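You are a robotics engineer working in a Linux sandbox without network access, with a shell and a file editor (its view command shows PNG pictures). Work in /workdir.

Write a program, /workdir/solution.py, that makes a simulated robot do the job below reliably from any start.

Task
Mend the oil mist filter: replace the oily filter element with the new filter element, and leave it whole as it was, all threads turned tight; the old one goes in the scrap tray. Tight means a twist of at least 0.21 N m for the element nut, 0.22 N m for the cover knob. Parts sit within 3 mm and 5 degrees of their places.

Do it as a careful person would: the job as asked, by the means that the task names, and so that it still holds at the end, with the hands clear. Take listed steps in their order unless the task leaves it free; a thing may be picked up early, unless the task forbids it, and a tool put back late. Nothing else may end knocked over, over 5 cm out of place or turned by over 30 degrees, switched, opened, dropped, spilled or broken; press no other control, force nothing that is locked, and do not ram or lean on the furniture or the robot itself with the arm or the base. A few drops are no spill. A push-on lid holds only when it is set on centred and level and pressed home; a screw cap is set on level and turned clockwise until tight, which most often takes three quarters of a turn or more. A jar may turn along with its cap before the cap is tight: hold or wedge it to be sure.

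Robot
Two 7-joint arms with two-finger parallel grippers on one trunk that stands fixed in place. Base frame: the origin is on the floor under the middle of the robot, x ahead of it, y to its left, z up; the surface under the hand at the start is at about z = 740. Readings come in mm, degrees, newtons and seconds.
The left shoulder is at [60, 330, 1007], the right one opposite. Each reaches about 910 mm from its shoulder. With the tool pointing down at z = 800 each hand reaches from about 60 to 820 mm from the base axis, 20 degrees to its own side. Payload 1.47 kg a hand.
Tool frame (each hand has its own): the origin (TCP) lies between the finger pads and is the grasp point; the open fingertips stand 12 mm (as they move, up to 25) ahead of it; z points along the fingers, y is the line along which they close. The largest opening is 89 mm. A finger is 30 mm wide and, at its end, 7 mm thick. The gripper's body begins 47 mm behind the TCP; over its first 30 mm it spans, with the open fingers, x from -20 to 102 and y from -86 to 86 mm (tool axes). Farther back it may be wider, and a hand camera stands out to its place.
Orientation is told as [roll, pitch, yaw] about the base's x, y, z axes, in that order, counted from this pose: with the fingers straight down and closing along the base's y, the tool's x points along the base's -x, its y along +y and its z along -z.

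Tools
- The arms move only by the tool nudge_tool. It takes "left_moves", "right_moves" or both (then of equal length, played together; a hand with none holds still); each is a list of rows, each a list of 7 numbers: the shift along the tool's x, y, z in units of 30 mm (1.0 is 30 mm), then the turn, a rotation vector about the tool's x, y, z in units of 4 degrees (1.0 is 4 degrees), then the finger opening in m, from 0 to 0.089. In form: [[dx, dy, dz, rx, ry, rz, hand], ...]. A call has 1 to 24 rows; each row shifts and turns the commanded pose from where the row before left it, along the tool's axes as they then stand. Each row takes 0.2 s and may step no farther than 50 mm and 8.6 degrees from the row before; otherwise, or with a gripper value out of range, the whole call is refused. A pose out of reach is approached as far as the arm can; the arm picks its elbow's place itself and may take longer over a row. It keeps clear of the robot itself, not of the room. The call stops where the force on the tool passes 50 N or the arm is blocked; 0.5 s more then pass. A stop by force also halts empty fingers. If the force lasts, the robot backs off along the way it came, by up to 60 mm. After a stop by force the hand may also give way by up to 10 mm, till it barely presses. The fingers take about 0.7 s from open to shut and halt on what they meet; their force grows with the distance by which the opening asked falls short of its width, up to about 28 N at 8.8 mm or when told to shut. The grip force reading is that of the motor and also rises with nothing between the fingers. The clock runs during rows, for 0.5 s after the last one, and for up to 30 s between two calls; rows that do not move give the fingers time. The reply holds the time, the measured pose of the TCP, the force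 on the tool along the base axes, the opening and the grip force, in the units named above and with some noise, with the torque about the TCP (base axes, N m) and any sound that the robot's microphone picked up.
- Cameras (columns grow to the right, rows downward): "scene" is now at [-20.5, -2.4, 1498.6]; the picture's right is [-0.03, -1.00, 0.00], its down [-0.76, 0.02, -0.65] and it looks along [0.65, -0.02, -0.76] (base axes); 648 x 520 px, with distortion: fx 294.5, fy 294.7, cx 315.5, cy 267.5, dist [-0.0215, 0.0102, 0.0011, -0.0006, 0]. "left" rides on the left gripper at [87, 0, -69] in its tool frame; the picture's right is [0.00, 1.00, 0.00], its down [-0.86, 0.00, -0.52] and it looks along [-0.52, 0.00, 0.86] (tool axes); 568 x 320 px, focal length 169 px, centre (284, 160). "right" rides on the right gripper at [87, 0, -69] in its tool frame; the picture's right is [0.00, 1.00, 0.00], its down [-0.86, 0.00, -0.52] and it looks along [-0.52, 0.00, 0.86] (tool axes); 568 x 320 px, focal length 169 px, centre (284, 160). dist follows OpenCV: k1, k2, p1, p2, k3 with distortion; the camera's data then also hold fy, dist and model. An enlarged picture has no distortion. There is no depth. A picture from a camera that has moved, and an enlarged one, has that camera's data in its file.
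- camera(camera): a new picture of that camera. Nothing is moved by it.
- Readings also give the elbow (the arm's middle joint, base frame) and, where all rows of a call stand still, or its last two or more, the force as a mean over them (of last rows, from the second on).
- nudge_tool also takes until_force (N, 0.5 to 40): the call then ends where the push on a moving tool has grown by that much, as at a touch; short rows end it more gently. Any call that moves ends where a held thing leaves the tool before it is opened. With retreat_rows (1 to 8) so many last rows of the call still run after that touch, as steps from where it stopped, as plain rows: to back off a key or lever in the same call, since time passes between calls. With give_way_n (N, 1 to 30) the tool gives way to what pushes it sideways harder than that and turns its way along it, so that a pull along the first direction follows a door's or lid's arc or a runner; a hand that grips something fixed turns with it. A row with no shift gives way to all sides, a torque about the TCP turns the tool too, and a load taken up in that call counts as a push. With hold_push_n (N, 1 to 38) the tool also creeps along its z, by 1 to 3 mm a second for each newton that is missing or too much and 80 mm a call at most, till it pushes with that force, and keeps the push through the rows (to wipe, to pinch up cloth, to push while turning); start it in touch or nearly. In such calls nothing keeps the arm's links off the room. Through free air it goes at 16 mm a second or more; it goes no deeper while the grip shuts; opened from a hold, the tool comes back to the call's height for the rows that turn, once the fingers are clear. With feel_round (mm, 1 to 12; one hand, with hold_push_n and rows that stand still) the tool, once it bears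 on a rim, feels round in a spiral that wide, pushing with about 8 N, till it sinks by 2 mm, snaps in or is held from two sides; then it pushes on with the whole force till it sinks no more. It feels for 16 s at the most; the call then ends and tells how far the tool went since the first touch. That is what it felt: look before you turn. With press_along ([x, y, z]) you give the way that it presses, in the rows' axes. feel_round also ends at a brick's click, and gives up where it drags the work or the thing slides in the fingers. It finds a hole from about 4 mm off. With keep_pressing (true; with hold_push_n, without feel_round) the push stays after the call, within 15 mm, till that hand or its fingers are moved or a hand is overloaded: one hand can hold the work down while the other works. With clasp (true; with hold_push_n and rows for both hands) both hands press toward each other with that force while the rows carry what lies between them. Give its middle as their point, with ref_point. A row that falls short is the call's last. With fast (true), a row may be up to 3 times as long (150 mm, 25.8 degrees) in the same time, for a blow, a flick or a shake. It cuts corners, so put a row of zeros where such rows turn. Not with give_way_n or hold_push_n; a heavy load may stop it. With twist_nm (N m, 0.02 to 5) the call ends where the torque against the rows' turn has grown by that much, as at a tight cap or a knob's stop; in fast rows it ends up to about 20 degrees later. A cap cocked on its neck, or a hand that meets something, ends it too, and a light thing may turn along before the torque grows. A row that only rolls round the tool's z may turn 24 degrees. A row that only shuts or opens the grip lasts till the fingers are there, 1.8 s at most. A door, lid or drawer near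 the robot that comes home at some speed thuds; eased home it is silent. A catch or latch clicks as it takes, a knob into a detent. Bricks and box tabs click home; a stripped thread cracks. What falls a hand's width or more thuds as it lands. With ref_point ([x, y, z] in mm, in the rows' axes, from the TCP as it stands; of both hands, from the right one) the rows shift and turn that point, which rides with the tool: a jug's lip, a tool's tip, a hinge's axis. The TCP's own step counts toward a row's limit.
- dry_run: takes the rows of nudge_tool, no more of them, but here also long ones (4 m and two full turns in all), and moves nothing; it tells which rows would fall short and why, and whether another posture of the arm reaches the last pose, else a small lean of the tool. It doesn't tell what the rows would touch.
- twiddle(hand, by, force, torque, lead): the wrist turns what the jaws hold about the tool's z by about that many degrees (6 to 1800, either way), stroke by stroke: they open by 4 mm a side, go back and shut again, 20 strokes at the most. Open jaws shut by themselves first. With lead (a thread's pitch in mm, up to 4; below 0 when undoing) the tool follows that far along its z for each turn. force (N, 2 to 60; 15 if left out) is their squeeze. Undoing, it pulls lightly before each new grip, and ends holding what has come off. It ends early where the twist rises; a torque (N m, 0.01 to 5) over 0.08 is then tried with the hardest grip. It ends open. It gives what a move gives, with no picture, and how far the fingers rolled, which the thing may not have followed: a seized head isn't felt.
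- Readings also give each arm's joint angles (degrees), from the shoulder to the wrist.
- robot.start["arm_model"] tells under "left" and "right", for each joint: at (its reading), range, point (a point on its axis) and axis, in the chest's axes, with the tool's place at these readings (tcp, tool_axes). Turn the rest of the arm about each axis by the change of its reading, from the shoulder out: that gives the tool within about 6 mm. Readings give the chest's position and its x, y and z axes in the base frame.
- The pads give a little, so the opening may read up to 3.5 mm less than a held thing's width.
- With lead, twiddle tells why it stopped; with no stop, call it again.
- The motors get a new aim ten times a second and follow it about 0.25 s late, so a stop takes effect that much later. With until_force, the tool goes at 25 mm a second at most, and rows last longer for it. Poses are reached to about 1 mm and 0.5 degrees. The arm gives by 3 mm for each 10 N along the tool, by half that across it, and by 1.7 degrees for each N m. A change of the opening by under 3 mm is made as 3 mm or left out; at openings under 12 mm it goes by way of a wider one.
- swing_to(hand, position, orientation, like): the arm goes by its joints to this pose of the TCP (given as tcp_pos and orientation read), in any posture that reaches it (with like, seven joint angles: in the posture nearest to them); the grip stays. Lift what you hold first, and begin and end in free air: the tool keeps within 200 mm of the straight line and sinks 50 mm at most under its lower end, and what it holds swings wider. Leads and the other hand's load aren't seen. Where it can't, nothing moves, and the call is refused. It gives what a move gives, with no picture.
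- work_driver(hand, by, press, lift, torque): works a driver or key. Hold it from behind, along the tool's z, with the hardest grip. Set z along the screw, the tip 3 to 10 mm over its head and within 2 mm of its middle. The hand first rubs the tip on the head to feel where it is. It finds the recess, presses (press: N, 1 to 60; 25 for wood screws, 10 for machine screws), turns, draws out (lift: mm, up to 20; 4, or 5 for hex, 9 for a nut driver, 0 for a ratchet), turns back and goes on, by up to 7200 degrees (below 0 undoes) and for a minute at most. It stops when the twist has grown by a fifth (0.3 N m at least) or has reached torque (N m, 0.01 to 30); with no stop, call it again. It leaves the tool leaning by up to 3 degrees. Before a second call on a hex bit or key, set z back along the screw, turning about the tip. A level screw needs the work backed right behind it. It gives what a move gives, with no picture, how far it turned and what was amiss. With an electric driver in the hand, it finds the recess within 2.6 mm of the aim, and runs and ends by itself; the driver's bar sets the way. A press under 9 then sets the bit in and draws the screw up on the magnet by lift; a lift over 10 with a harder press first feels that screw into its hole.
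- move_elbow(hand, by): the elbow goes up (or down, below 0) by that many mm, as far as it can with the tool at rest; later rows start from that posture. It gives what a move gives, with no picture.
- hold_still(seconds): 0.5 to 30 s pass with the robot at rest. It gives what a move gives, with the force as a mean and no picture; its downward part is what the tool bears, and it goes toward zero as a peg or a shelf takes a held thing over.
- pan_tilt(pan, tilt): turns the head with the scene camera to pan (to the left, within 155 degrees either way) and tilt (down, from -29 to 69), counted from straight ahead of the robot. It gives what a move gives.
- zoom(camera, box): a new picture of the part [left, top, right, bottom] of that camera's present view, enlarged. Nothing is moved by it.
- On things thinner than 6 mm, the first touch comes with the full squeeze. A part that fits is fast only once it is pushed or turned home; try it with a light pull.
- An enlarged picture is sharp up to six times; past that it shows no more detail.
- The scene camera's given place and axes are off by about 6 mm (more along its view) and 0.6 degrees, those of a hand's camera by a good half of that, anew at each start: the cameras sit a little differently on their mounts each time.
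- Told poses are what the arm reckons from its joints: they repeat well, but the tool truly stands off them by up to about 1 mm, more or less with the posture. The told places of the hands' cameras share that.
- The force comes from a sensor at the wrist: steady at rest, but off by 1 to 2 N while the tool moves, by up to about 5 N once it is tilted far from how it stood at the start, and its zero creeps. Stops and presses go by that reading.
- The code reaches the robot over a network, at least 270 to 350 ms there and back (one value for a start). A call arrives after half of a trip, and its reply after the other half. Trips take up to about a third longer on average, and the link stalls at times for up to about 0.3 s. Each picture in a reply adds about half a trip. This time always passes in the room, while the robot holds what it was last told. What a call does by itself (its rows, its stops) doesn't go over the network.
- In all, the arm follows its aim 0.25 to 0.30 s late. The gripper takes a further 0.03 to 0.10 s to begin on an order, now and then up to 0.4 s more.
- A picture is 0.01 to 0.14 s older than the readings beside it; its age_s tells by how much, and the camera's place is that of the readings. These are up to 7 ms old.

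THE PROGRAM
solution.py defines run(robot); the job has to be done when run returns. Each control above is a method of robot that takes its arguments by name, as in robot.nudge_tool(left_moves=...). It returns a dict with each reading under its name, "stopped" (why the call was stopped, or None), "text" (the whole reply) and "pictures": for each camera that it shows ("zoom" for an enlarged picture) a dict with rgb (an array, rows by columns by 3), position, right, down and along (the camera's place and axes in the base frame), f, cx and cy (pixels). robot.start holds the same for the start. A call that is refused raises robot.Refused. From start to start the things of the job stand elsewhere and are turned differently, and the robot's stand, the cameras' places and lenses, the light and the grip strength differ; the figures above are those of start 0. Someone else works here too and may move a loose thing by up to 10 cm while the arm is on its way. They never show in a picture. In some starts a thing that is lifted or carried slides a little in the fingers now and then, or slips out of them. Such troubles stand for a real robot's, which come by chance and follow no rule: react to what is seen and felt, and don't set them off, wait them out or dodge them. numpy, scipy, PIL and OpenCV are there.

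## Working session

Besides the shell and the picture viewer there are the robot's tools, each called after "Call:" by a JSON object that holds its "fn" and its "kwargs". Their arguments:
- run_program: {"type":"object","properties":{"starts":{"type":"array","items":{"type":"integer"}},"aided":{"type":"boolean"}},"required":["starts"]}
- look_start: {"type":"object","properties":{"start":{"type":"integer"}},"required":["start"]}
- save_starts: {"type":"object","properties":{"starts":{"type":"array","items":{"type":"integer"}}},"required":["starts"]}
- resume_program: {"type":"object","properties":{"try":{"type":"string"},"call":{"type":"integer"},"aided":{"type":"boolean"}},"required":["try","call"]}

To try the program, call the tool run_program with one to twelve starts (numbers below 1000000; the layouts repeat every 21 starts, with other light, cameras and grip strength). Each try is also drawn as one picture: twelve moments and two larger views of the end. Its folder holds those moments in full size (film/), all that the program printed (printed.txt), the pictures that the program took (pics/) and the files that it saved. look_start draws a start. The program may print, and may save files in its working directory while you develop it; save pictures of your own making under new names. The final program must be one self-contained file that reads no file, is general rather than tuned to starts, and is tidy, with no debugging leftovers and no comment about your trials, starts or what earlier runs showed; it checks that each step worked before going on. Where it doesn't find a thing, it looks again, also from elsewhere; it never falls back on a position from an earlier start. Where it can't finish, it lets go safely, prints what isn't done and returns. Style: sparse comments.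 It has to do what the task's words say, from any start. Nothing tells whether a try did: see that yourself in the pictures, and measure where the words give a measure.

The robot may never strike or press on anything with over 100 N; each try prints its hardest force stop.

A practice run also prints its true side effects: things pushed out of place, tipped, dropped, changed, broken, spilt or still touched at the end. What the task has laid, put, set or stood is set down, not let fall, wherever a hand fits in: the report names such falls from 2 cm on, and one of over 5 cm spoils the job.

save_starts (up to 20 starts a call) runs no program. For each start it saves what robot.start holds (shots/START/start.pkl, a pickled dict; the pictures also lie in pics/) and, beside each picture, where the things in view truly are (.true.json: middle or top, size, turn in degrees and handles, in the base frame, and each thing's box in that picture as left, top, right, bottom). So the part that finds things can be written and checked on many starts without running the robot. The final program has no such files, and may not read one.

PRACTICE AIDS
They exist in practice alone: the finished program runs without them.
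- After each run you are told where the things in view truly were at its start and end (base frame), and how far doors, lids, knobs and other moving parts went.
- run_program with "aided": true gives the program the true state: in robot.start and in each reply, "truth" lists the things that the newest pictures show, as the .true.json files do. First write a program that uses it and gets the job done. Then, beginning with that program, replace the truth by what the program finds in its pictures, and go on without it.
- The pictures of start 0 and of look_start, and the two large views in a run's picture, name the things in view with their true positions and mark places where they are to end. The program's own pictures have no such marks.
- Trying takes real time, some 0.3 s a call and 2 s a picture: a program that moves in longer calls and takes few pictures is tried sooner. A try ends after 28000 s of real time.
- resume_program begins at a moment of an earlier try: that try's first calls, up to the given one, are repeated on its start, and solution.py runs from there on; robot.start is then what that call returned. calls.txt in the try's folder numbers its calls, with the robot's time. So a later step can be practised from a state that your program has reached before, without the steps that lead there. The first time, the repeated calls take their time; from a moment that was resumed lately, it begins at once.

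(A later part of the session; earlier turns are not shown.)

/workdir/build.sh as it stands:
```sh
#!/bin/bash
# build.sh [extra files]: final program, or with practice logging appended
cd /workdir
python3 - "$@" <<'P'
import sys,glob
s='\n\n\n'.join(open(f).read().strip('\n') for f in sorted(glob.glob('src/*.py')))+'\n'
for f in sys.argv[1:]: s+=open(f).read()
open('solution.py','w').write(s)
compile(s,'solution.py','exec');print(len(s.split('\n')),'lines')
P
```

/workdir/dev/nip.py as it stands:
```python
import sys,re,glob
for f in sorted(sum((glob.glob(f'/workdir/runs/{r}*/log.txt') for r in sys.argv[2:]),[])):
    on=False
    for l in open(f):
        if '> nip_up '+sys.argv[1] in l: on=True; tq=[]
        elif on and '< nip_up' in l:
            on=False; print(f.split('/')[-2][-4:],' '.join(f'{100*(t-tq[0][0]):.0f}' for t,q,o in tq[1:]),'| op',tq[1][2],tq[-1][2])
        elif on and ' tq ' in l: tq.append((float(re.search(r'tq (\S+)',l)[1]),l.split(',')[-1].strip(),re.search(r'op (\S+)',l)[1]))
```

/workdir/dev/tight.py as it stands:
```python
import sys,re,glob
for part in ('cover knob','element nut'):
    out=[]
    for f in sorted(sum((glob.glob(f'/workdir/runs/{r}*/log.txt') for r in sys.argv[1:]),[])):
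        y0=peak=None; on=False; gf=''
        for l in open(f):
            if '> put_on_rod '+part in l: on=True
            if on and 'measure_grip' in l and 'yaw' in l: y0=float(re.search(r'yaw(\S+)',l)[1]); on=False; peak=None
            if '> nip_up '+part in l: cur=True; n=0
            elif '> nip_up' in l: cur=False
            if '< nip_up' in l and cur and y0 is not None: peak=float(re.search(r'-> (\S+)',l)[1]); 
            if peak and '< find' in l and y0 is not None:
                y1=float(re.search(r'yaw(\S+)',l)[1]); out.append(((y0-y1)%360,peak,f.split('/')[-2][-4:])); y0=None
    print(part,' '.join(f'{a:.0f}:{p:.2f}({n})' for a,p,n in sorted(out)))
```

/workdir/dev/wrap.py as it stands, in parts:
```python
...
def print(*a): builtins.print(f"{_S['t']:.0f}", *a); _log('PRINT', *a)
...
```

Call:
{"fn": "run_program", "kwargs": {"starts": [42002,42003,2112,2104,42016,42019], "aided": true}}

```text
start 42002: the program ran to its end; ended at 856 s after 401 calls; force stops 0; side effects: none; picture: runs/032_start42002/film.png
truly, at the start (base frame, mm): new filter element middle [765.0, -29.0, 780.0], turned 76.0 degrees; pressure disc middle [640.0, 130.0, 866.0], turned -90.0 degrees; filter cover middle [640.0, 130.0, 850.0], turned -90.0 degrees; element nut middle [640.0, 130.0, 878.0], turned -90.0 degrees; cover knob middle [640.0, 130.0, 908.0], turned -90.0 degrees; oily filter element middle [640.0, 130.0, 832.0], turned -90.0 degrees; scrap top [585.0, -140.0, 754.0], turned -90.0 degrees; mist filter housing middle [640.0, 130.0, 828.0], turned -90.0 degrees; scrap tray middle [585.0, -140.0, 767.0], turned -90.0 degrees
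truly, at the end (base frame, mm): new filter element middle [639.0, 130.0, 832.0], turned 57.0 degrees; pressure disc middle [639.0, 129.0, 866.0], turned -90.0 degrees; filter cover middle [639.0, 129.0, 850.0], turned -90.0 degrees; element nut middle [640.0, 130.0, 878.0], turned -4.0 degrees; cover knob middle [640.0, 130.0, 908.0], turned 107.0 degrees; oily filter element middle [585.0, -139.0, 784.0], turned -53.0 degrees; scrap top [585.0, -140.0, 754.0], turned -90.0 degrees
851 The filter is mended. Tightened: element nut 0.45 N m, cover knob 0.45 N m.

start 42003: the program ran to its end; ended at 1090 s after 534 calls; force stops 0; side effects: none; picture: runs/032_start42003/film.png
truly, at the start (base frame, mm): new filter element middle [731.0, -13.0, 780.0], turned 150.0 degrees; pressure disc middle [590.0, 180.0, 866.0], turned -90.0 degrees; filter cover middle [590.0, 180.0, 850.0], turned -90.0 degrees; element nut middle [590.0, 180.0, 878.0], turned -90.0 degrees; cover knob middle [590.0, 180.0, 908.0], turned -90.0 degrees; oily filter element middle [590.0, 180.0, 832.0], turned -90.0 degrees; scrap top [535.0, -90.0, 754.0], turned -90.0 degrees; mist filter housing middle [590.0, 180.0, 828.0], turned -90.0 degrees
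truly, at the end (base frame, mm): new filter element middle [589.0, 180.0, 832.0], turned 161.0 degrees; pressure disc middle [589.0, 180.0, 866.0], turned -94.0 degrees; filter cover middle [590.0, 180.0, 850.0], turned -90.0 degrees; element nut middle [590.0, 180.0, 878.0], turned -94.0 degrees; cover knob middle [590.0, 180.0, 908.0], turned 103.0 degrees; oily filter element middle [535.0, -90.0, 784.0], turned 170.0 degrees; scrap top [535.0, -90.0, 754.0], turned -90.0 degrees
540 element nut: it slipped out of the fingers
1086 The filter is mended. Tightened: element nut 0.45 N m, cover knob 0.32 N m.

start 2112: the program ran to its end; ended at 878 s after 416 calls; force stops 0; side effects: none; picture: runs/032_start2112/film.png
truly, at the start (base frame, mm): new filter element middle [776.0, -28.0, 780.0], turned 13.0 degrees; pressure disc middle [640.0, 130.0, 866.0], turned -90.0 degrees; filter cover middle [640.0, 130.0, 850.0], turned -90.0 degrees; element nut middle [640.0, 130.0, 878.0], turned -90.0 degrees; cover knob middle [640.0, 130.0, 908.0], turned -90.0 degrees; oily filter element middle [640.0, 130.0, 832.0], turned -90.0 degrees; scrap top [585.0, -140.0, 754.0], turned -90.0 degrees; mist filter housing middle [640.0, 130.0, 828.0], turned -90.0 degrees; scrap tray middle [585.0, -140.0, 767.0], turned -90.0 degrees
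truly, at the end (base frame, mm): new filter element middle [639.0, 131.0, 832.0], turned -7.0 degrees; pressure disc middle [640.0, 130.0, 866.0], turned -90.0 degrees; filter cover middle [639.0, 130.0, 850.0], turned -90.0 degrees; element nut middle [640.0, 130.0, 878.0], turned 17.0 degrees; cover knob middle [640.0, 130.0, 908.0], turned 109.0 degrees; oily filter element middle [585.0, -139.0, 784.0], turned -52.0 degrees; scrap top [585.0, -140.0, 754.0], turned -90.0 degrees
873 The filter is mended. Tightened: element nut 0.30 N m, cover knob 0.45 N m.

start 2104: the program ran to its end; ended at 959 s after 461 calls; force stops 0; side effects: none; picture: runs/032_start2104/film.png
truly, at the start (base frame, mm): new filter element middle [808.0, -9.0, 780.0], turned 155.0 degrees; pressure disc middle [690.0, 130.0, 866.0], turned -90.0 degrees; filter cover middle [690.0, 130.0, 850.0], turned -90.0 degrees; element nut middle [690.0, 130.0, 878.0], turned -90.0 degrees; cover knob middle [690.0, 130.0, 908.0], turned -90.0 degrees; oily filter element middle [690.0, 130.0, 832.0], turned -90.0 degrees; scrap top [635.0, -140.0, 754.0], turned -90.0 degrees
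truly, at the end (base frame, mm): new filter element middle [689.0, 130.0, 832.0], turned 141.0 degrees; pressure disc middle [689.0, 130.0, 866.0], turned -90.0 degrees; filter cover middle [689.0, 130.0, 850.0], turned -90.0 degrees; element nut middle [689.0, 130.0, 878.0], turned -63.0 degrees; cover knob middle [689.0, 130.0, 908.0], turned 108.0 degrees; oily filter element middle [634.0, -139.0, 784.0], turned -141.0 degrees; scrap top [635.0, -140.0, 754.0], turned -90.0 degrees
535 element nut: it slipped out of the fingers
953 The filter is mended. Tightened: element nut 0.45 N m, cover knob 0.45 N m.

start 42016: the program ran to its end; ended at 915 s after 431 calls; force stops 0; side effects: none; picture: runs/032_start42016/film.png
truly, at the start (base frame, mm): new filter element middle [790.0, 14.0, 780.0], turned 146.0 degrees; pressure disc middle [690.0, 180.0, 866.0], turned -90.0 degrees; filter cover middle [690.0, 180.0, 850.0], turned -90.0 degrees; element nut middle [690.0, 180.0, 878.0], turned -90.0 degrees; cover knob middle [690.0, 180.0, 908.0], turned -90.0 degrees; oily filter element middle [690.0, 180.0, 832.0], turned -90.0 degrees; scrap top [635.0, -90.0, 754.0], turned -90.0 degrees
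truly, at the end (base frame, mm): new filter element middle [690.0, 180.0, 832.0], turned 132.0 degrees; pressure disc middle [690.0, 180.0, 866.0], turned -91.0 degrees; filter cover middle [689.0, 180.0, 850.0], turned -90.0 degrees; element nut middle [690.0, 180.0, 878.0], turned 168.0 degrees; cover knob middle [690.0, 180.0, 908.0], turned 105.0 degrees; oily filter element middle [635.0, -90.0, 784.0], turned -113.0 degrees; scrap top [635.0, -90.0, 754.0], turned -90.0 degrees
910 The filter is mended. Tightened: element nut 0.45 N m, cover knob 0.45 N m.

start 42019: the program ran to its end; ended at 920 s after 434 calls; force stops 0; side effects: none; picture: runs/032_start42019/film.png
truly, at the start (base frame, mm): new filter element middle [749.0, -76.0, 780.0], turned -84.0 degrees; pressure disc middle [640.0, 130.0, 866.0], turned -90.0 degrees; filter cover middle [640.0, 130.0, 850.0], turned -90.0 degrees; element nut middle [640.0, 130.0, 878.0], turned -90.0 degrees; cover knob middle [640.0, 130.0, 908.0], turned -90.0 degrees; oily filter element middle [640.0, 130.0, 832.0], turned -90.0 degrees; scrap top [585.0, -140.0, 754.0], turned -90.0 degrees
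truly, at the end (base frame, mm): new filter element middle [639.0, 130.0, 832.0], turned -103.0 degrees; pressure disc middle [639.0, 130.0, 866.0], turned -90.0 degrees; filter cover middle [639.0, 130.0, 850.0], turned -90.0 degrees; element nut middle [639.0, 131.0, 878.0], turned -76.0 degrees; cover knob middle [639.0, 131.0, 908.0], turned 103.0 degrees; oily filter element middle [583.0, -138.0, 784.0], turned -52.0 degrees; scrap top [585.0, -140.0, 754.0], turned -90.0 degrees
915 The filter is mended. Tightened: element nut 0.24 N m, cover knob 0.45 N m.
```

```bash
cd /workdir; python3 dev/tight.py 032; python3 dev/nip.py cover 032; python3 dev/nip.py element 032
```

```text
cover knob 26:0.45(2104) 27:0.45(2002) 27:0.45(2112) 30:0.45(2016) 32:0.45(2019) 34:0.32(2003)
element nut 19:0.45(2002) 20:0.45(2003) 21:0.45(2016) 22:0.30(2112) 23:0.24(2019) 36:0.45(2104)
2104 3 4 15 21 23 -20 | op 35.3 35.3
2112 -1 14 18 3 17 10 16 -31 | op 36.0 35.6
2002 5 11 12 19 21 18 -29 | op 35.9 35.9
2003 -5 16 14 11 13 8 -5 -5 0 32 | op 35.5 35.2
2016 2 8 9 15 7 17 26 -18 | op 35.6 35.2
2019 0 12 8 7 7 20 2 12 28 -31 | op 36.0 35.2
2104 -2 12 13 15 16 21 15 19 16 16 19 14 28 -12 | op 27.7 27.7
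2112 2 10 13 6 9 14 21 21 16 11 17 17 17 9 14 9 30 | op 28.0 27.6
2002 4 17 16 9 11 8 19 22 -1 | op 27.6 27.6
2003 0 10 21 9 15 13 16 8 9 19 -9 | op 27.5 27.5
2016 0 9 12 9 7 10 15 11 14 17 16 17 5 11 18 25 -15 | op 28.0 27.6
2019 1 14 15 13 12 9 10 18 18 16 13 16 10 10 16 18 14 24 17 24 20 11 4 15 22 | op 27.9 27.6
```

```bash
cd /workdir && cp /tmp/src_final/*.py src/ && ./build.sh && md5sum solution.py /tmp/solution_final.py; ls runs | grep -c _start630; python3 -c "
print([(s,s%21) for s in (63000,63007,63014,63015,63016,63017,63018,63019,63020,63026,63029,63031)])"
```

```text
1575 lines
30b3a6427e550c0e9454a6b6dec6546a  solution.py
30b3a6427e550c0e9454a6b6dec6546a  /tmp/solution_final.py
0
[(63000, 0), (63007, 7), (63014, 14), (63015, 15), (63016, 16), (63017, 17), (63018, 18), (63019, 19), (63020, 20), (63026, 5), (63029, 8), (63031, 10)]
```

```bash
cd /workdir; md5sum solution.py /tmp/solution_final.py; wc -l solution.py; ls
```

```text
30b3a6427e550c0e9454a6b6dec6546a  solution.py
30b3a6427e550c0e9454a6b6dec6546a  /tmp/solution_final.py
1574 solution.py
build.sh
dev
mont.py
pics
runs
shots
solution.py
src
start0
tab.py
```

Call:
{"fn": "run_program", "kwargs": {"starts": [63000,63007,63014,63015,63016,63017,63018,63019,63020,63026,63029,63031]}}

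```text
start 63000: the program ran to its end; ended at 938 s after 436 calls; force stops 0; side effects: none; picture: runs/033_start63000/film.png
truly, at the start (base frame, mm): new filter element middle [687.0, -18.0, 780.0], turned 30.0 degrees; pressure disc middle [590.0, 180.0, 866.0], turned -90.0 degrees; filter cover middle [590.0, 180.0, 850.0], turned -90.0 degrees; element nut middle [590.0, 180.0, 878.0], turned -90.0 degrees; cover knob middle [590.0, 180.0, 908.0], turned -90.0 degrees; oily filter element middle [590.0, 180.0, 832.0], turned -90.0 degrees; scrap top [535.0, -90.0, 754.0], turned -90.0 degrees
truly, at the end (base frame, mm): new filter element middle [589.0, 181.0, 832.0], turned 43.0 degrees; pressure disc middle [589.0, 182.0, 866.0], turned -90.0 degrees; filter cover middle [589.0, 180.0, 850.0], turned -90.0 degrees; element nut middle [589.0, 181.0, 878.0], turned -47.0 degrees; cover knob middle [589.0, 181.0, 908.0], turned 90.0 degrees; oily filter element middle [534.0, -87.0, 784.0], turned -130.0 degrees; scrap top [535.0, -89.0, 754.0], turned -90.0 degrees
The filter is mended. Tightened: element nut 0.28 N m, cover knob 0.65 N m.

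start 63007: the program ran to its end; ended at 905 s after 421 calls; force stops 0; side effects: none; picture: runs/033_start63007/film.png
truly, at the start (base frame, mm): new filter element middle [729.0, -124.0, 780.0], turned 20.0 degrees; pressure disc middle [590.0, 80.0, 866.0], turned -90.0 degrees; filter cover middle [590.0, 80.0, 850.0], turned -90.0 degrees; element nut middle [590.0, 80.0, 878.0], turned -90.0 degrees; cover knob middle [590.0, 80.0, 908.0], turned -90.0 degrees; oily filter element middle [590.0, 80.0, 832.0], turned -90.0 degrees; scrap top [539.0, -106.0, 754.0], turned -73.0 degrees; scrap tray middle [539.0, -106.0, 767.0], turned -73.0 degrees
truly, at the end (base frame, mm): new filter element middle [589.0, 81.0, 832.0], turned -1.0 degrees; pressure disc middle [589.0, 80.0, 866.0], turned -90.0 degrees; filter cover middle [589.0, 80.0, 850.0], turned -90.0 degrees; element nut middle [589.0, 80.0, 878.0], turned 157.0 degrees; cover knob middle [589.0, 80.0, 908.0], turned 111.0 degrees; oily filter element middle [539.0, -105.0, 784.0], turned 178.0 degrees; scrap top [539.0, -106.0, 754.0], turned -73.0 degrees
The filter is mended. Tightened: element nut 0.30 N m, cover knob 0.41 N m.

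start 63014: the program ran to its end; ended at 885 s after 433 calls; force stops 0; side effects: none; picture: runs/033_start63014/film.png
truly, at the start (base frame, mm): new filter element middle [662.0, 0.0, 780.0], turned 12.0 degrees; pressure disc middle [640.0, 130.0, 866.0], turned -90.0 degrees; filter cover middle [640.0, 130.0, 850.0], turned -90.0 degrees; element nut middle [640.0, 130.0, 878.0], turned -90.0 degrees; cover knob middle [640.0, 130.0, 908.0], turned -90.0 degrees; oily filter element middle [640.0, 130.0, 832.0], turned -90.0 degrees; scrap top [585.0, -140.0, 754.0], turned -90.0 degrees; scrap tray middle [585.0, -140.0, 767.0], turned -90.0 degrees; mist filter housing middle [640.0, 130.0, 828.0], turned -90.0 degrees
truly, at the end (base frame, mm): new filter element middle [639.0, 130.0, 832.0], turned 21.0 degrees; pressure disc middle [639.0, 130.0, 866.0], turned -90.0 degrees; filter cover middle [639.0, 130.0, 850.0], turned -91.0 degrees; element nut middle [639.0, 130.0, 878.0], turned -6.0 degrees; cover knob middle [639.0, 130.0, 908.0], turned 105.0 degrees; oily filter element middle [584.0, -138.0, 784.0], turned -53.0 degrees; scrap top [585.0, -140.0, 754.0], turned -90.0 degrees
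The filter is mended. Tightened: element nut 0.27 N m, cover knob 0.31 N m.

start 63015: the program ran to its end; ended at 1194 s after 590 calls; force stops 0; side effects: none; picture: runs/033_start63015/film.png
truly, at the start (base frame, mm): new filter element middle [728.0, -3.0, 780.0], turned 134.0 degrees; pressure disc middle [640.0, 130.0, 866.0], turned -90.0 degrees; filter cover middle [640.0, 130.0, 850.0], turned -90.0 degrees; element nut middle [640.0, 130.0, 878.0], turned -90.0 degrees; cover knob middle [640.0, 130.0, 908.0], turned -90.0 degrees; oily filter element middle [640.0, 130.0, 832.0], turned -90.0 degrees; scrap top [585.0, -140.0, 754.0], turned -90.0 degrees
truly, at the end (base frame, mm): new filter element middle [638.0, 131.0, 832.0], turned 115.0 degrees; pressure disc middle [639.0, 130.0, 866.0], turned -90.0 degrees; filter cover middle [638.0, 130.0, 850.0], turned -89.0 degrees; element nut middle [639.0, 131.0, 878.0], turned -51.0 degrees; cover knob middle [639.0, 131.0, 908.0], turned 103.0 degrees; oily filter element middle [581.0, -138.0, 784.0], turned -52.0 degrees; scrap top [585.0, -140.0, 754.0], turned -90.0 degrees
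The filter is mended. Tightened: element nut 0.32 N m, cover knob 0.34 N m.

start 63016: the program ran to its end; ended at 956 s after 457 calls; force stops 0; side effects: none; picture: runs/033_start63016/film.png
truly, at the start (base frame, mm): new filter element middle [790.0, 14.0, 780.0], turned 146.0 degrees; pressure disc middle [690.0, 180.0, 866.0], turned -90.0 degrees; filter cover middle [690.0, 180.0, 850.0], turned -90.0 degrees; element nut middle [690.0, 180.0, 878.0], turned -90.0 degrees; cover knob middle [690.0, 180.0, 908.0], turned -90.0 degrees; oily filter element middle [690.0, 180.0, 832.0], turned -90.0 degrees; scrap top [635.0, -90.0, 754.0], turned -90.0 degrees
truly, at the end (base frame, mm): new filter element middle [689.0, 180.0, 832.0], turned 133.0 degrees; pressure disc middle [689.0, 180.0, 866.0], turned -91.0 degrees; filter cover middle [689.0, 180.0, 850.0], turned -91.0 degrees; element nut middle [689.0, 180.0, 878.0], turned -6.0 degrees; cover knob middle [689.0, 180.0, 908.0], turned 107.0 degrees; oily filter element middle [633.0, -89.0, 784.0], turned -116.0 degrees; scrap top [635.0, -90.0, 754.0], turned -90.0 degrees
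The filter is mended. Tightened: element nut 0.29 N m, cover knob 0.36 N m.

start 63017: the program ran to its end; ended at 920 s after 431 calls; force stops 0; side effects: none; picture: runs/033_start63017/film.png
truly, at the start (base frame, mm): new filter element middle [817.0, -60.0, 780.0], turned -133.0 degrees; pressure disc middle [690.0, 130.0, 866.0], turned -90.0 degrees; filter cover middle [690.0, 130.0, 850.0], turned -90.0 degrees; element nut middle [690.0, 130.0, 878.0], turned -90.0 degrees; cover knob middle [690.0, 130.0, 908.0], turned -90.0 degrees; oily filter element middle [690.0, 130.0, 832.0], turned -90.0 degrees; scrap top [635.0, -46.0, 754.0], turned -118.0 degrees
truly, at the end (base frame, mm): new filter element middle [690.0, 131.0, 832.0], turned -122.0 degrees; pressure disc middle [690.0, 130.0, 866.0], turned -89.0 degrees; filter cover middle [689.0, 130.0, 850.0], turned -90.0 degrees; element nut middle [690.0, 130.0, 878.0], turned 15.0 degrees; cover knob middle [690.0, 130.0, 908.0], turned 98.0 degrees; oily filter element middle [636.0, -47.0, 784.0], turned -105.0 degrees; scrap top [635.0, -46.0, 754.0], turned -118.0 degrees
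The filter is mended. Tightened: element nut 0.25 N m, cover knob 0.44 N m.

start 63018: the program ran to its end; ended at 36 s after 33 calls; force stops 0; side effects: none; picture: runs/033_start63018/film.png
truly, at the start (base frame, mm): new filter element middle [808.0, 174.0, 780.0], turned -155.0 degrees; pressure disc middle [690.0, 230.0, 866.0], turned -90.0 degrees; filter cover middle [690.0, 230.0, 850.0], turned -90.0 degrees; element nut middle [690.0, 230.0, 878.0], turned -90.0 degrees; cover knob middle [690.0, 230.0, 908.0], turned -90.0 degrees; oily filter element middle [690.0, 230.0, 832.0], turned -90.0 degrees; scrap top [635.0, -40.0, 754.0], turned -90.0 degrees; scrap tray middle [635.0, -40.0, 767.0], turned -90.0 degrees
truly, at the end (base frame, mm): new filter element middle [808.0, 174.0, 780.0], turned -155.0 degrees; pressure disc middle [690.0, 230.0, 866.0], turned -90.0 degrees; filter cover middle [690.0, 230.0, 850.0], turned -90.0 degrees; element nut middle [690.0, 230.0, 878.0], turned -90.0 degrees; cover knob middle [690.0, 230.0, 908.0], turned -90.0 degrees; oily filter element middle [690.0, 230.0, 832.0], turned -90.0 degrees; scrap top [635.0, -40.0, 754.0], turned -90.0 degrees
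Stopped: the filter, its board or the scrap tray is not to be seen. Not done: take off the cover knob; take off the filter cover; take off the element nut; take off the pressure disc; put the oily element in the scrap tray; fit the new element; fit the pressure disc; fit the element nut; fit the filter cover; fit the cover knob.

start 63019: the program ran to its end; ended at 909 s after 429 calls; force stops 0; side effects: none; picture: runs/033_start63019/film.png
truly, at the start (base frame, mm): new filter element middle [749.0, -76.0, 780.0], turned -84.0 degrees; pressure disc middle [640.0, 130.0, 866.0], turned -90.0 degrees; filter cover middle [640.0, 130.0, 850.0], turned -90.0 degrees; element nut middle [640.0, 130.0, 878.0], turned -90.0 degrees; cover knob middle [640.0, 130.0, 908.0], turned -90.0 degrees; oily filter element middle [640.0, 130.0, 832.0], turned -90.0 degrees; scrap top [585.0, -140.0, 754.0], turned -90.0 degrees
truly, at the end (base frame, mm): new filter element middle [639.0, 130.0, 832.0], turned -99.0 degrees; pressure disc middle [640.0, 130.0, 866.0], turned -89.0 degrees; filter cover middle [639.0, 130.0, 850.0], turned -90.0 degrees; element nut middle [640.0, 130.0, 878.0], turned 17.0 degrees; cover knob middle [640.0, 130.0, 908.0], turned 102.0 degrees; oily filter element middle [583.0, -138.0, 784.0], turned -51.0 degrees; scrap top [585.0, -140.0, 754.0], turned -90.0 degrees
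The filter is mended. Tightened: element nut 0.29 N m, cover knob 0.32 N m.

start 63020: the program ran to its end; ended at 999 s after 457 calls; force stops 0; side effects: none; picture: runs/033_start63020/film.png
truly, at the start (base frame, mm): new filter element middle [739.0, 19.0, 780.0], turned -30.0 degrees; pressure disc middle [640.0, 130.0, 866.0], turned -90.0 degrees; filter cover middle [640.0, 130.0, 850.0], turned -90.0 degrees; element nut middle [640.0, 130.0, 878.0], turned -90.0 degrees; cover knob middle [640.0, 130.0, 908.0], turned -90.0 degrees; oily filter element middle [640.0, 130.0, 832.0], turned -90.0 degrees; scrap top [585.0, -140.0, 754.0], turned -90.0 degrees; scrap tray middle [585.0, -140.0, 767.0], turned -90.0 degrees
truly, at the end (base frame, mm): new filter element middle [639.0, 130.0, 832.0], turned -27.0 degrees; pressure disc middle [640.0, 131.0, 866.0], turned -85.0 degrees; filter cover middle [640.0, 130.0, 850.0], turned -90.0 degrees; element nut middle [640.0, 131.0, 878.0], turned 10.0 degrees; cover knob middle [640.0, 131.0, 908.0], turned 97.0 degrees; oily filter element middle [588.0, -138.0, 784.0], turned -52.0 degrees; scrap top [585.0, -140.0, 754.0], turned -90.0 degrees
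new element: it slipped out of the fingers
The filter is mended. Tightened: element nut 0.27 N m, cover knob 0.36 N m.

start 63026: the program ran to its end; ended at 929 s after 422 calls; force stops 0; side effects: none; picture: runs/033_start63026/film.png
truly, at the start (base frame, mm): new filter element middle [691.0, 147.0, 780.0], turned -95.0 degrees; pressure disc middle [590.0, 180.0, 866.0], turned -90.0 degrees; filter cover middle [590.0, 180.0, 850.0], turned -90.0 degrees; element nut middle [590.0, 180.0, 878.0], turned -90.0 degrees; cover knob middle [590.0, 180.0, 908.0], turned -90.0 degrees; oily filter element middle [590.0, 180.0, 832.0], turned -90.0 degrees; scrap top [535.0, -90.0, 754.0], turned -90.0 degrees; mist filter housing middle [590.0, 180.0, 828.0], turned -90.0 degrees; scrap tray middle [535.0, -90.0, 767.0], turned -90.0 degrees
truly, at the end (base frame, mm): new filter element middle [589.0, 180.0, 832.0], turned -94.0 degrees; pressure disc middle [589.0, 180.0, 866.0], turned -90.0 degrees; filter cover middle [589.0, 180.0, 850.0], turned -90.0 degrees; element nut middle [589.0, 180.0, 878.0], turned 165.0 degrees; cover knob middle [589.0, 180.0, 908.0], turned 104.0 degrees; oily filter element middle [534.0, -89.0, 784.0], turned -130.0 degrees; scrap top [535.0, -90.0, 754.0], turned -90.0 degrees
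The filter is mended. Tightened: element nut 0.30 N m, cover knob 0.39 N m.

start 63029: the program ran to its end; ended at 951 s after 430 calls; force stops 0; side effects: none; picture: runs/033_start63029/film.png
truly, at the start (base frame, mm): new filter element middle [815.0, -27.0, 780.0], turned 41.0 degrees; pressure disc middle [690.0, 180.0, 866.0], turned -90.0 degrees; filter cover middle [690.0, 180.0, 850.0], turned -90.0 degrees; element nut middle [690.0, 180.0, 878.0], turned -90.0 degrees; cover knob middle [690.0, 180.0, 908.0], turned -90.0 degrees; oily filter element middle [690.0, 180.0, 832.0], turned -90.0 degrees; scrap top [646.0, 16.0, 754.0], turned 25.0 degrees
truly, at the end (base frame, mm): new filter element middle [689.0, 180.0, 832.0], turned 38.0 degrees; pressure disc middle [689.0, 180.0, 866.0], turned -91.0 degrees; filter cover middle [689.0, 180.0, 850.0], turned -91.0 degrees; element nut middle [689.0, 180.0, 878.0], turned 42.0 degrees; cover knob middle [689.0, 180.0, 908.0], turned 103.0 degrees; oily filter element middle [645.0, 17.0, 784.0], turned -104.0 degrees; scrap top [646.0, 16.0, 754.0], turned 25.0 degrees
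The filter is mended. Tightened: element nut 0.27 N m, cover knob 0.32 N m.

start 63031: the program ran to its end; ended at 954 s after 442 calls; force stops 0; side effects: none; picture: runs/033_start63031/film.png
truly, at the start (base frame, mm): new filter element middle [691.0, -56.0, 780.0], turned -114.0 degrees; pressure disc middle [690.0, 80.0, 866.0], turned -90.0 degrees; filter cover middle [690.0, 80.0, 850.0], turned -90.0 degrees; element nut middle [690.0, 80.0, 878.0], turned -90.0 degrees; cover knob middle [690.0, 80.0, 908.0], turned -90.0 degrees; oily filter element middle [690.0, 80.0, 832.0], turned -90.0 degrees; scrap top [635.0, -190.0, 754.0], turned -90.0 degrees
truly, at the end (base frame, mm): new filter element middle [689.0, 81.0, 832.0], turned -103.0 degrees; pressure disc middle [689.0, 81.0, 866.0], turned -89.0 degrees; filter cover middle [689.0, 81.0, 850.0], turned -90.0 degrees; element nut middle [690.0, 80.0, 878.0], turned -1.0 degrees; cover knob middle [690.0, 80.0, 908.0], turned 103.0 degrees; oily filter element middle [634.0, -188.0, 784.0], turned -140.0 degrees; scrap top [635.0, -190.0, 754.0], turned -90.0 degrees
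The filter is mended. Tightened: element nut 0.30 N m, cover knob 0.32 N m.
```

```bash
cd /workdir; ls runs/033_start63018 runs/033_start63018/pics; cat runs/033_start63018/printed.txt; cat runs/033_start63018/calls.txt | cut -c1-200; ls src; cat build.sh; wc -l src/*
```

```text
runs/033_start63018:
calls.txt
film
film.png
pics
printed.txt
solution.py

runs/033_start63018/pics:
000_left.json
000_left.png
000_right.json
000_right.png
000_scene.json
000_scene.png
006_left.json
006_left.png
008_left.json
008_left.png
009_zoom.json
009_zoom.png
010_zoom.json
010_zoom.png
011_zoom.json
011_zoom.png
013_zoom.json
013_zoom.png
015_left.json
015_left.png
017_zoom.json
017_zoom.png
018_zoom.json
018_zoom.png
019_zoom.json
019_zoom.png
020_zoom.json
020_zoom.png
022_left.json
022_left.png
024_zoom.json
024_zoom.png
025_zoom.json
025_zoom.png
026_zoom.json
026_zoom.png
027_zoom.json
027_zoom.png
029_left.json
029_left.png
031_zoom.json
031_zoom.png
032_zoom.json
032_zoom.png
033_zoom.json
033_zoom.png
034_zoom.json
034_zoom.png
Stopped: the filter, its board or the scrap tray is not to be seen. Not done: take off the cover knob; take off the filter cover; take off the element nut; take off the pressure disc; put the oily element in the scrap tray; fit the new element; fit the pressure disc; fit the element nut; fit the filter cover; fit the cover knob.
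1 0.9 s nudge_tool
2 3.9 s nudge_tool
3 7.6 s swing_to
4 9.1 s nudge_tool
5 9.5 s camera
6 10.8 s nudge_tool
7 11.2 s camera
8 11.7 s zoom
9 12.3 s zoom
10 12.8 s zoom
11 13.3 s zoom
12 17.7 s nudge_tool
13 18.0 s camera
14 18.5 s zoom
15 19.0 s zoom
16 19.5 s zoom
17 20.1 s zoom
18 22.9 s nudge_tool
19 23.2 s camera
20 23.7 s zoom
21 24.2 s zoom
22 24.7 s zoom
23 25.2 s zoom
24 28.2 s nudge_tool
25 28.5 s camera
26 28.9 s zoom
27 29.5 s zoom
28 30.0 s zoom
29 30.5 s zoom
30 31.8 s nudge_tool
31 32.8 s nudge_tool
32 33.9 s nudge_tool
33 36.3 s nudge_tool
a_head.py
b_parts.py
c_view.py
d_find.py
e_hand.py
f_arm.py
g_bench.py
h_job.py
#!/bin/bash
# build.sh [extra files]: final program, or with practice logging appended
cd /workdir
python3 - "$@" <<'P'
import sys,glob
s='\n\n\n'.join(open(f).read().strip('\n') for f in sorted(glob.glob('src/*.py')))+'\n'
for f in sys.argv[1:]: s+=open(f).read()
open('solution.py','w').write(s)
compile(s,'solution.py','exec');print(len(s.split('\n')),'lines')
P
   70 src/a_head.py
   96 src/b_parts.py
  178 src/c_view.py
  190 src/d_find.py
   90 src/e_hand.py
  190 src/f_arm.py
  183 src/g_bench.py
  573 src/h_job.py
 1570 total
```

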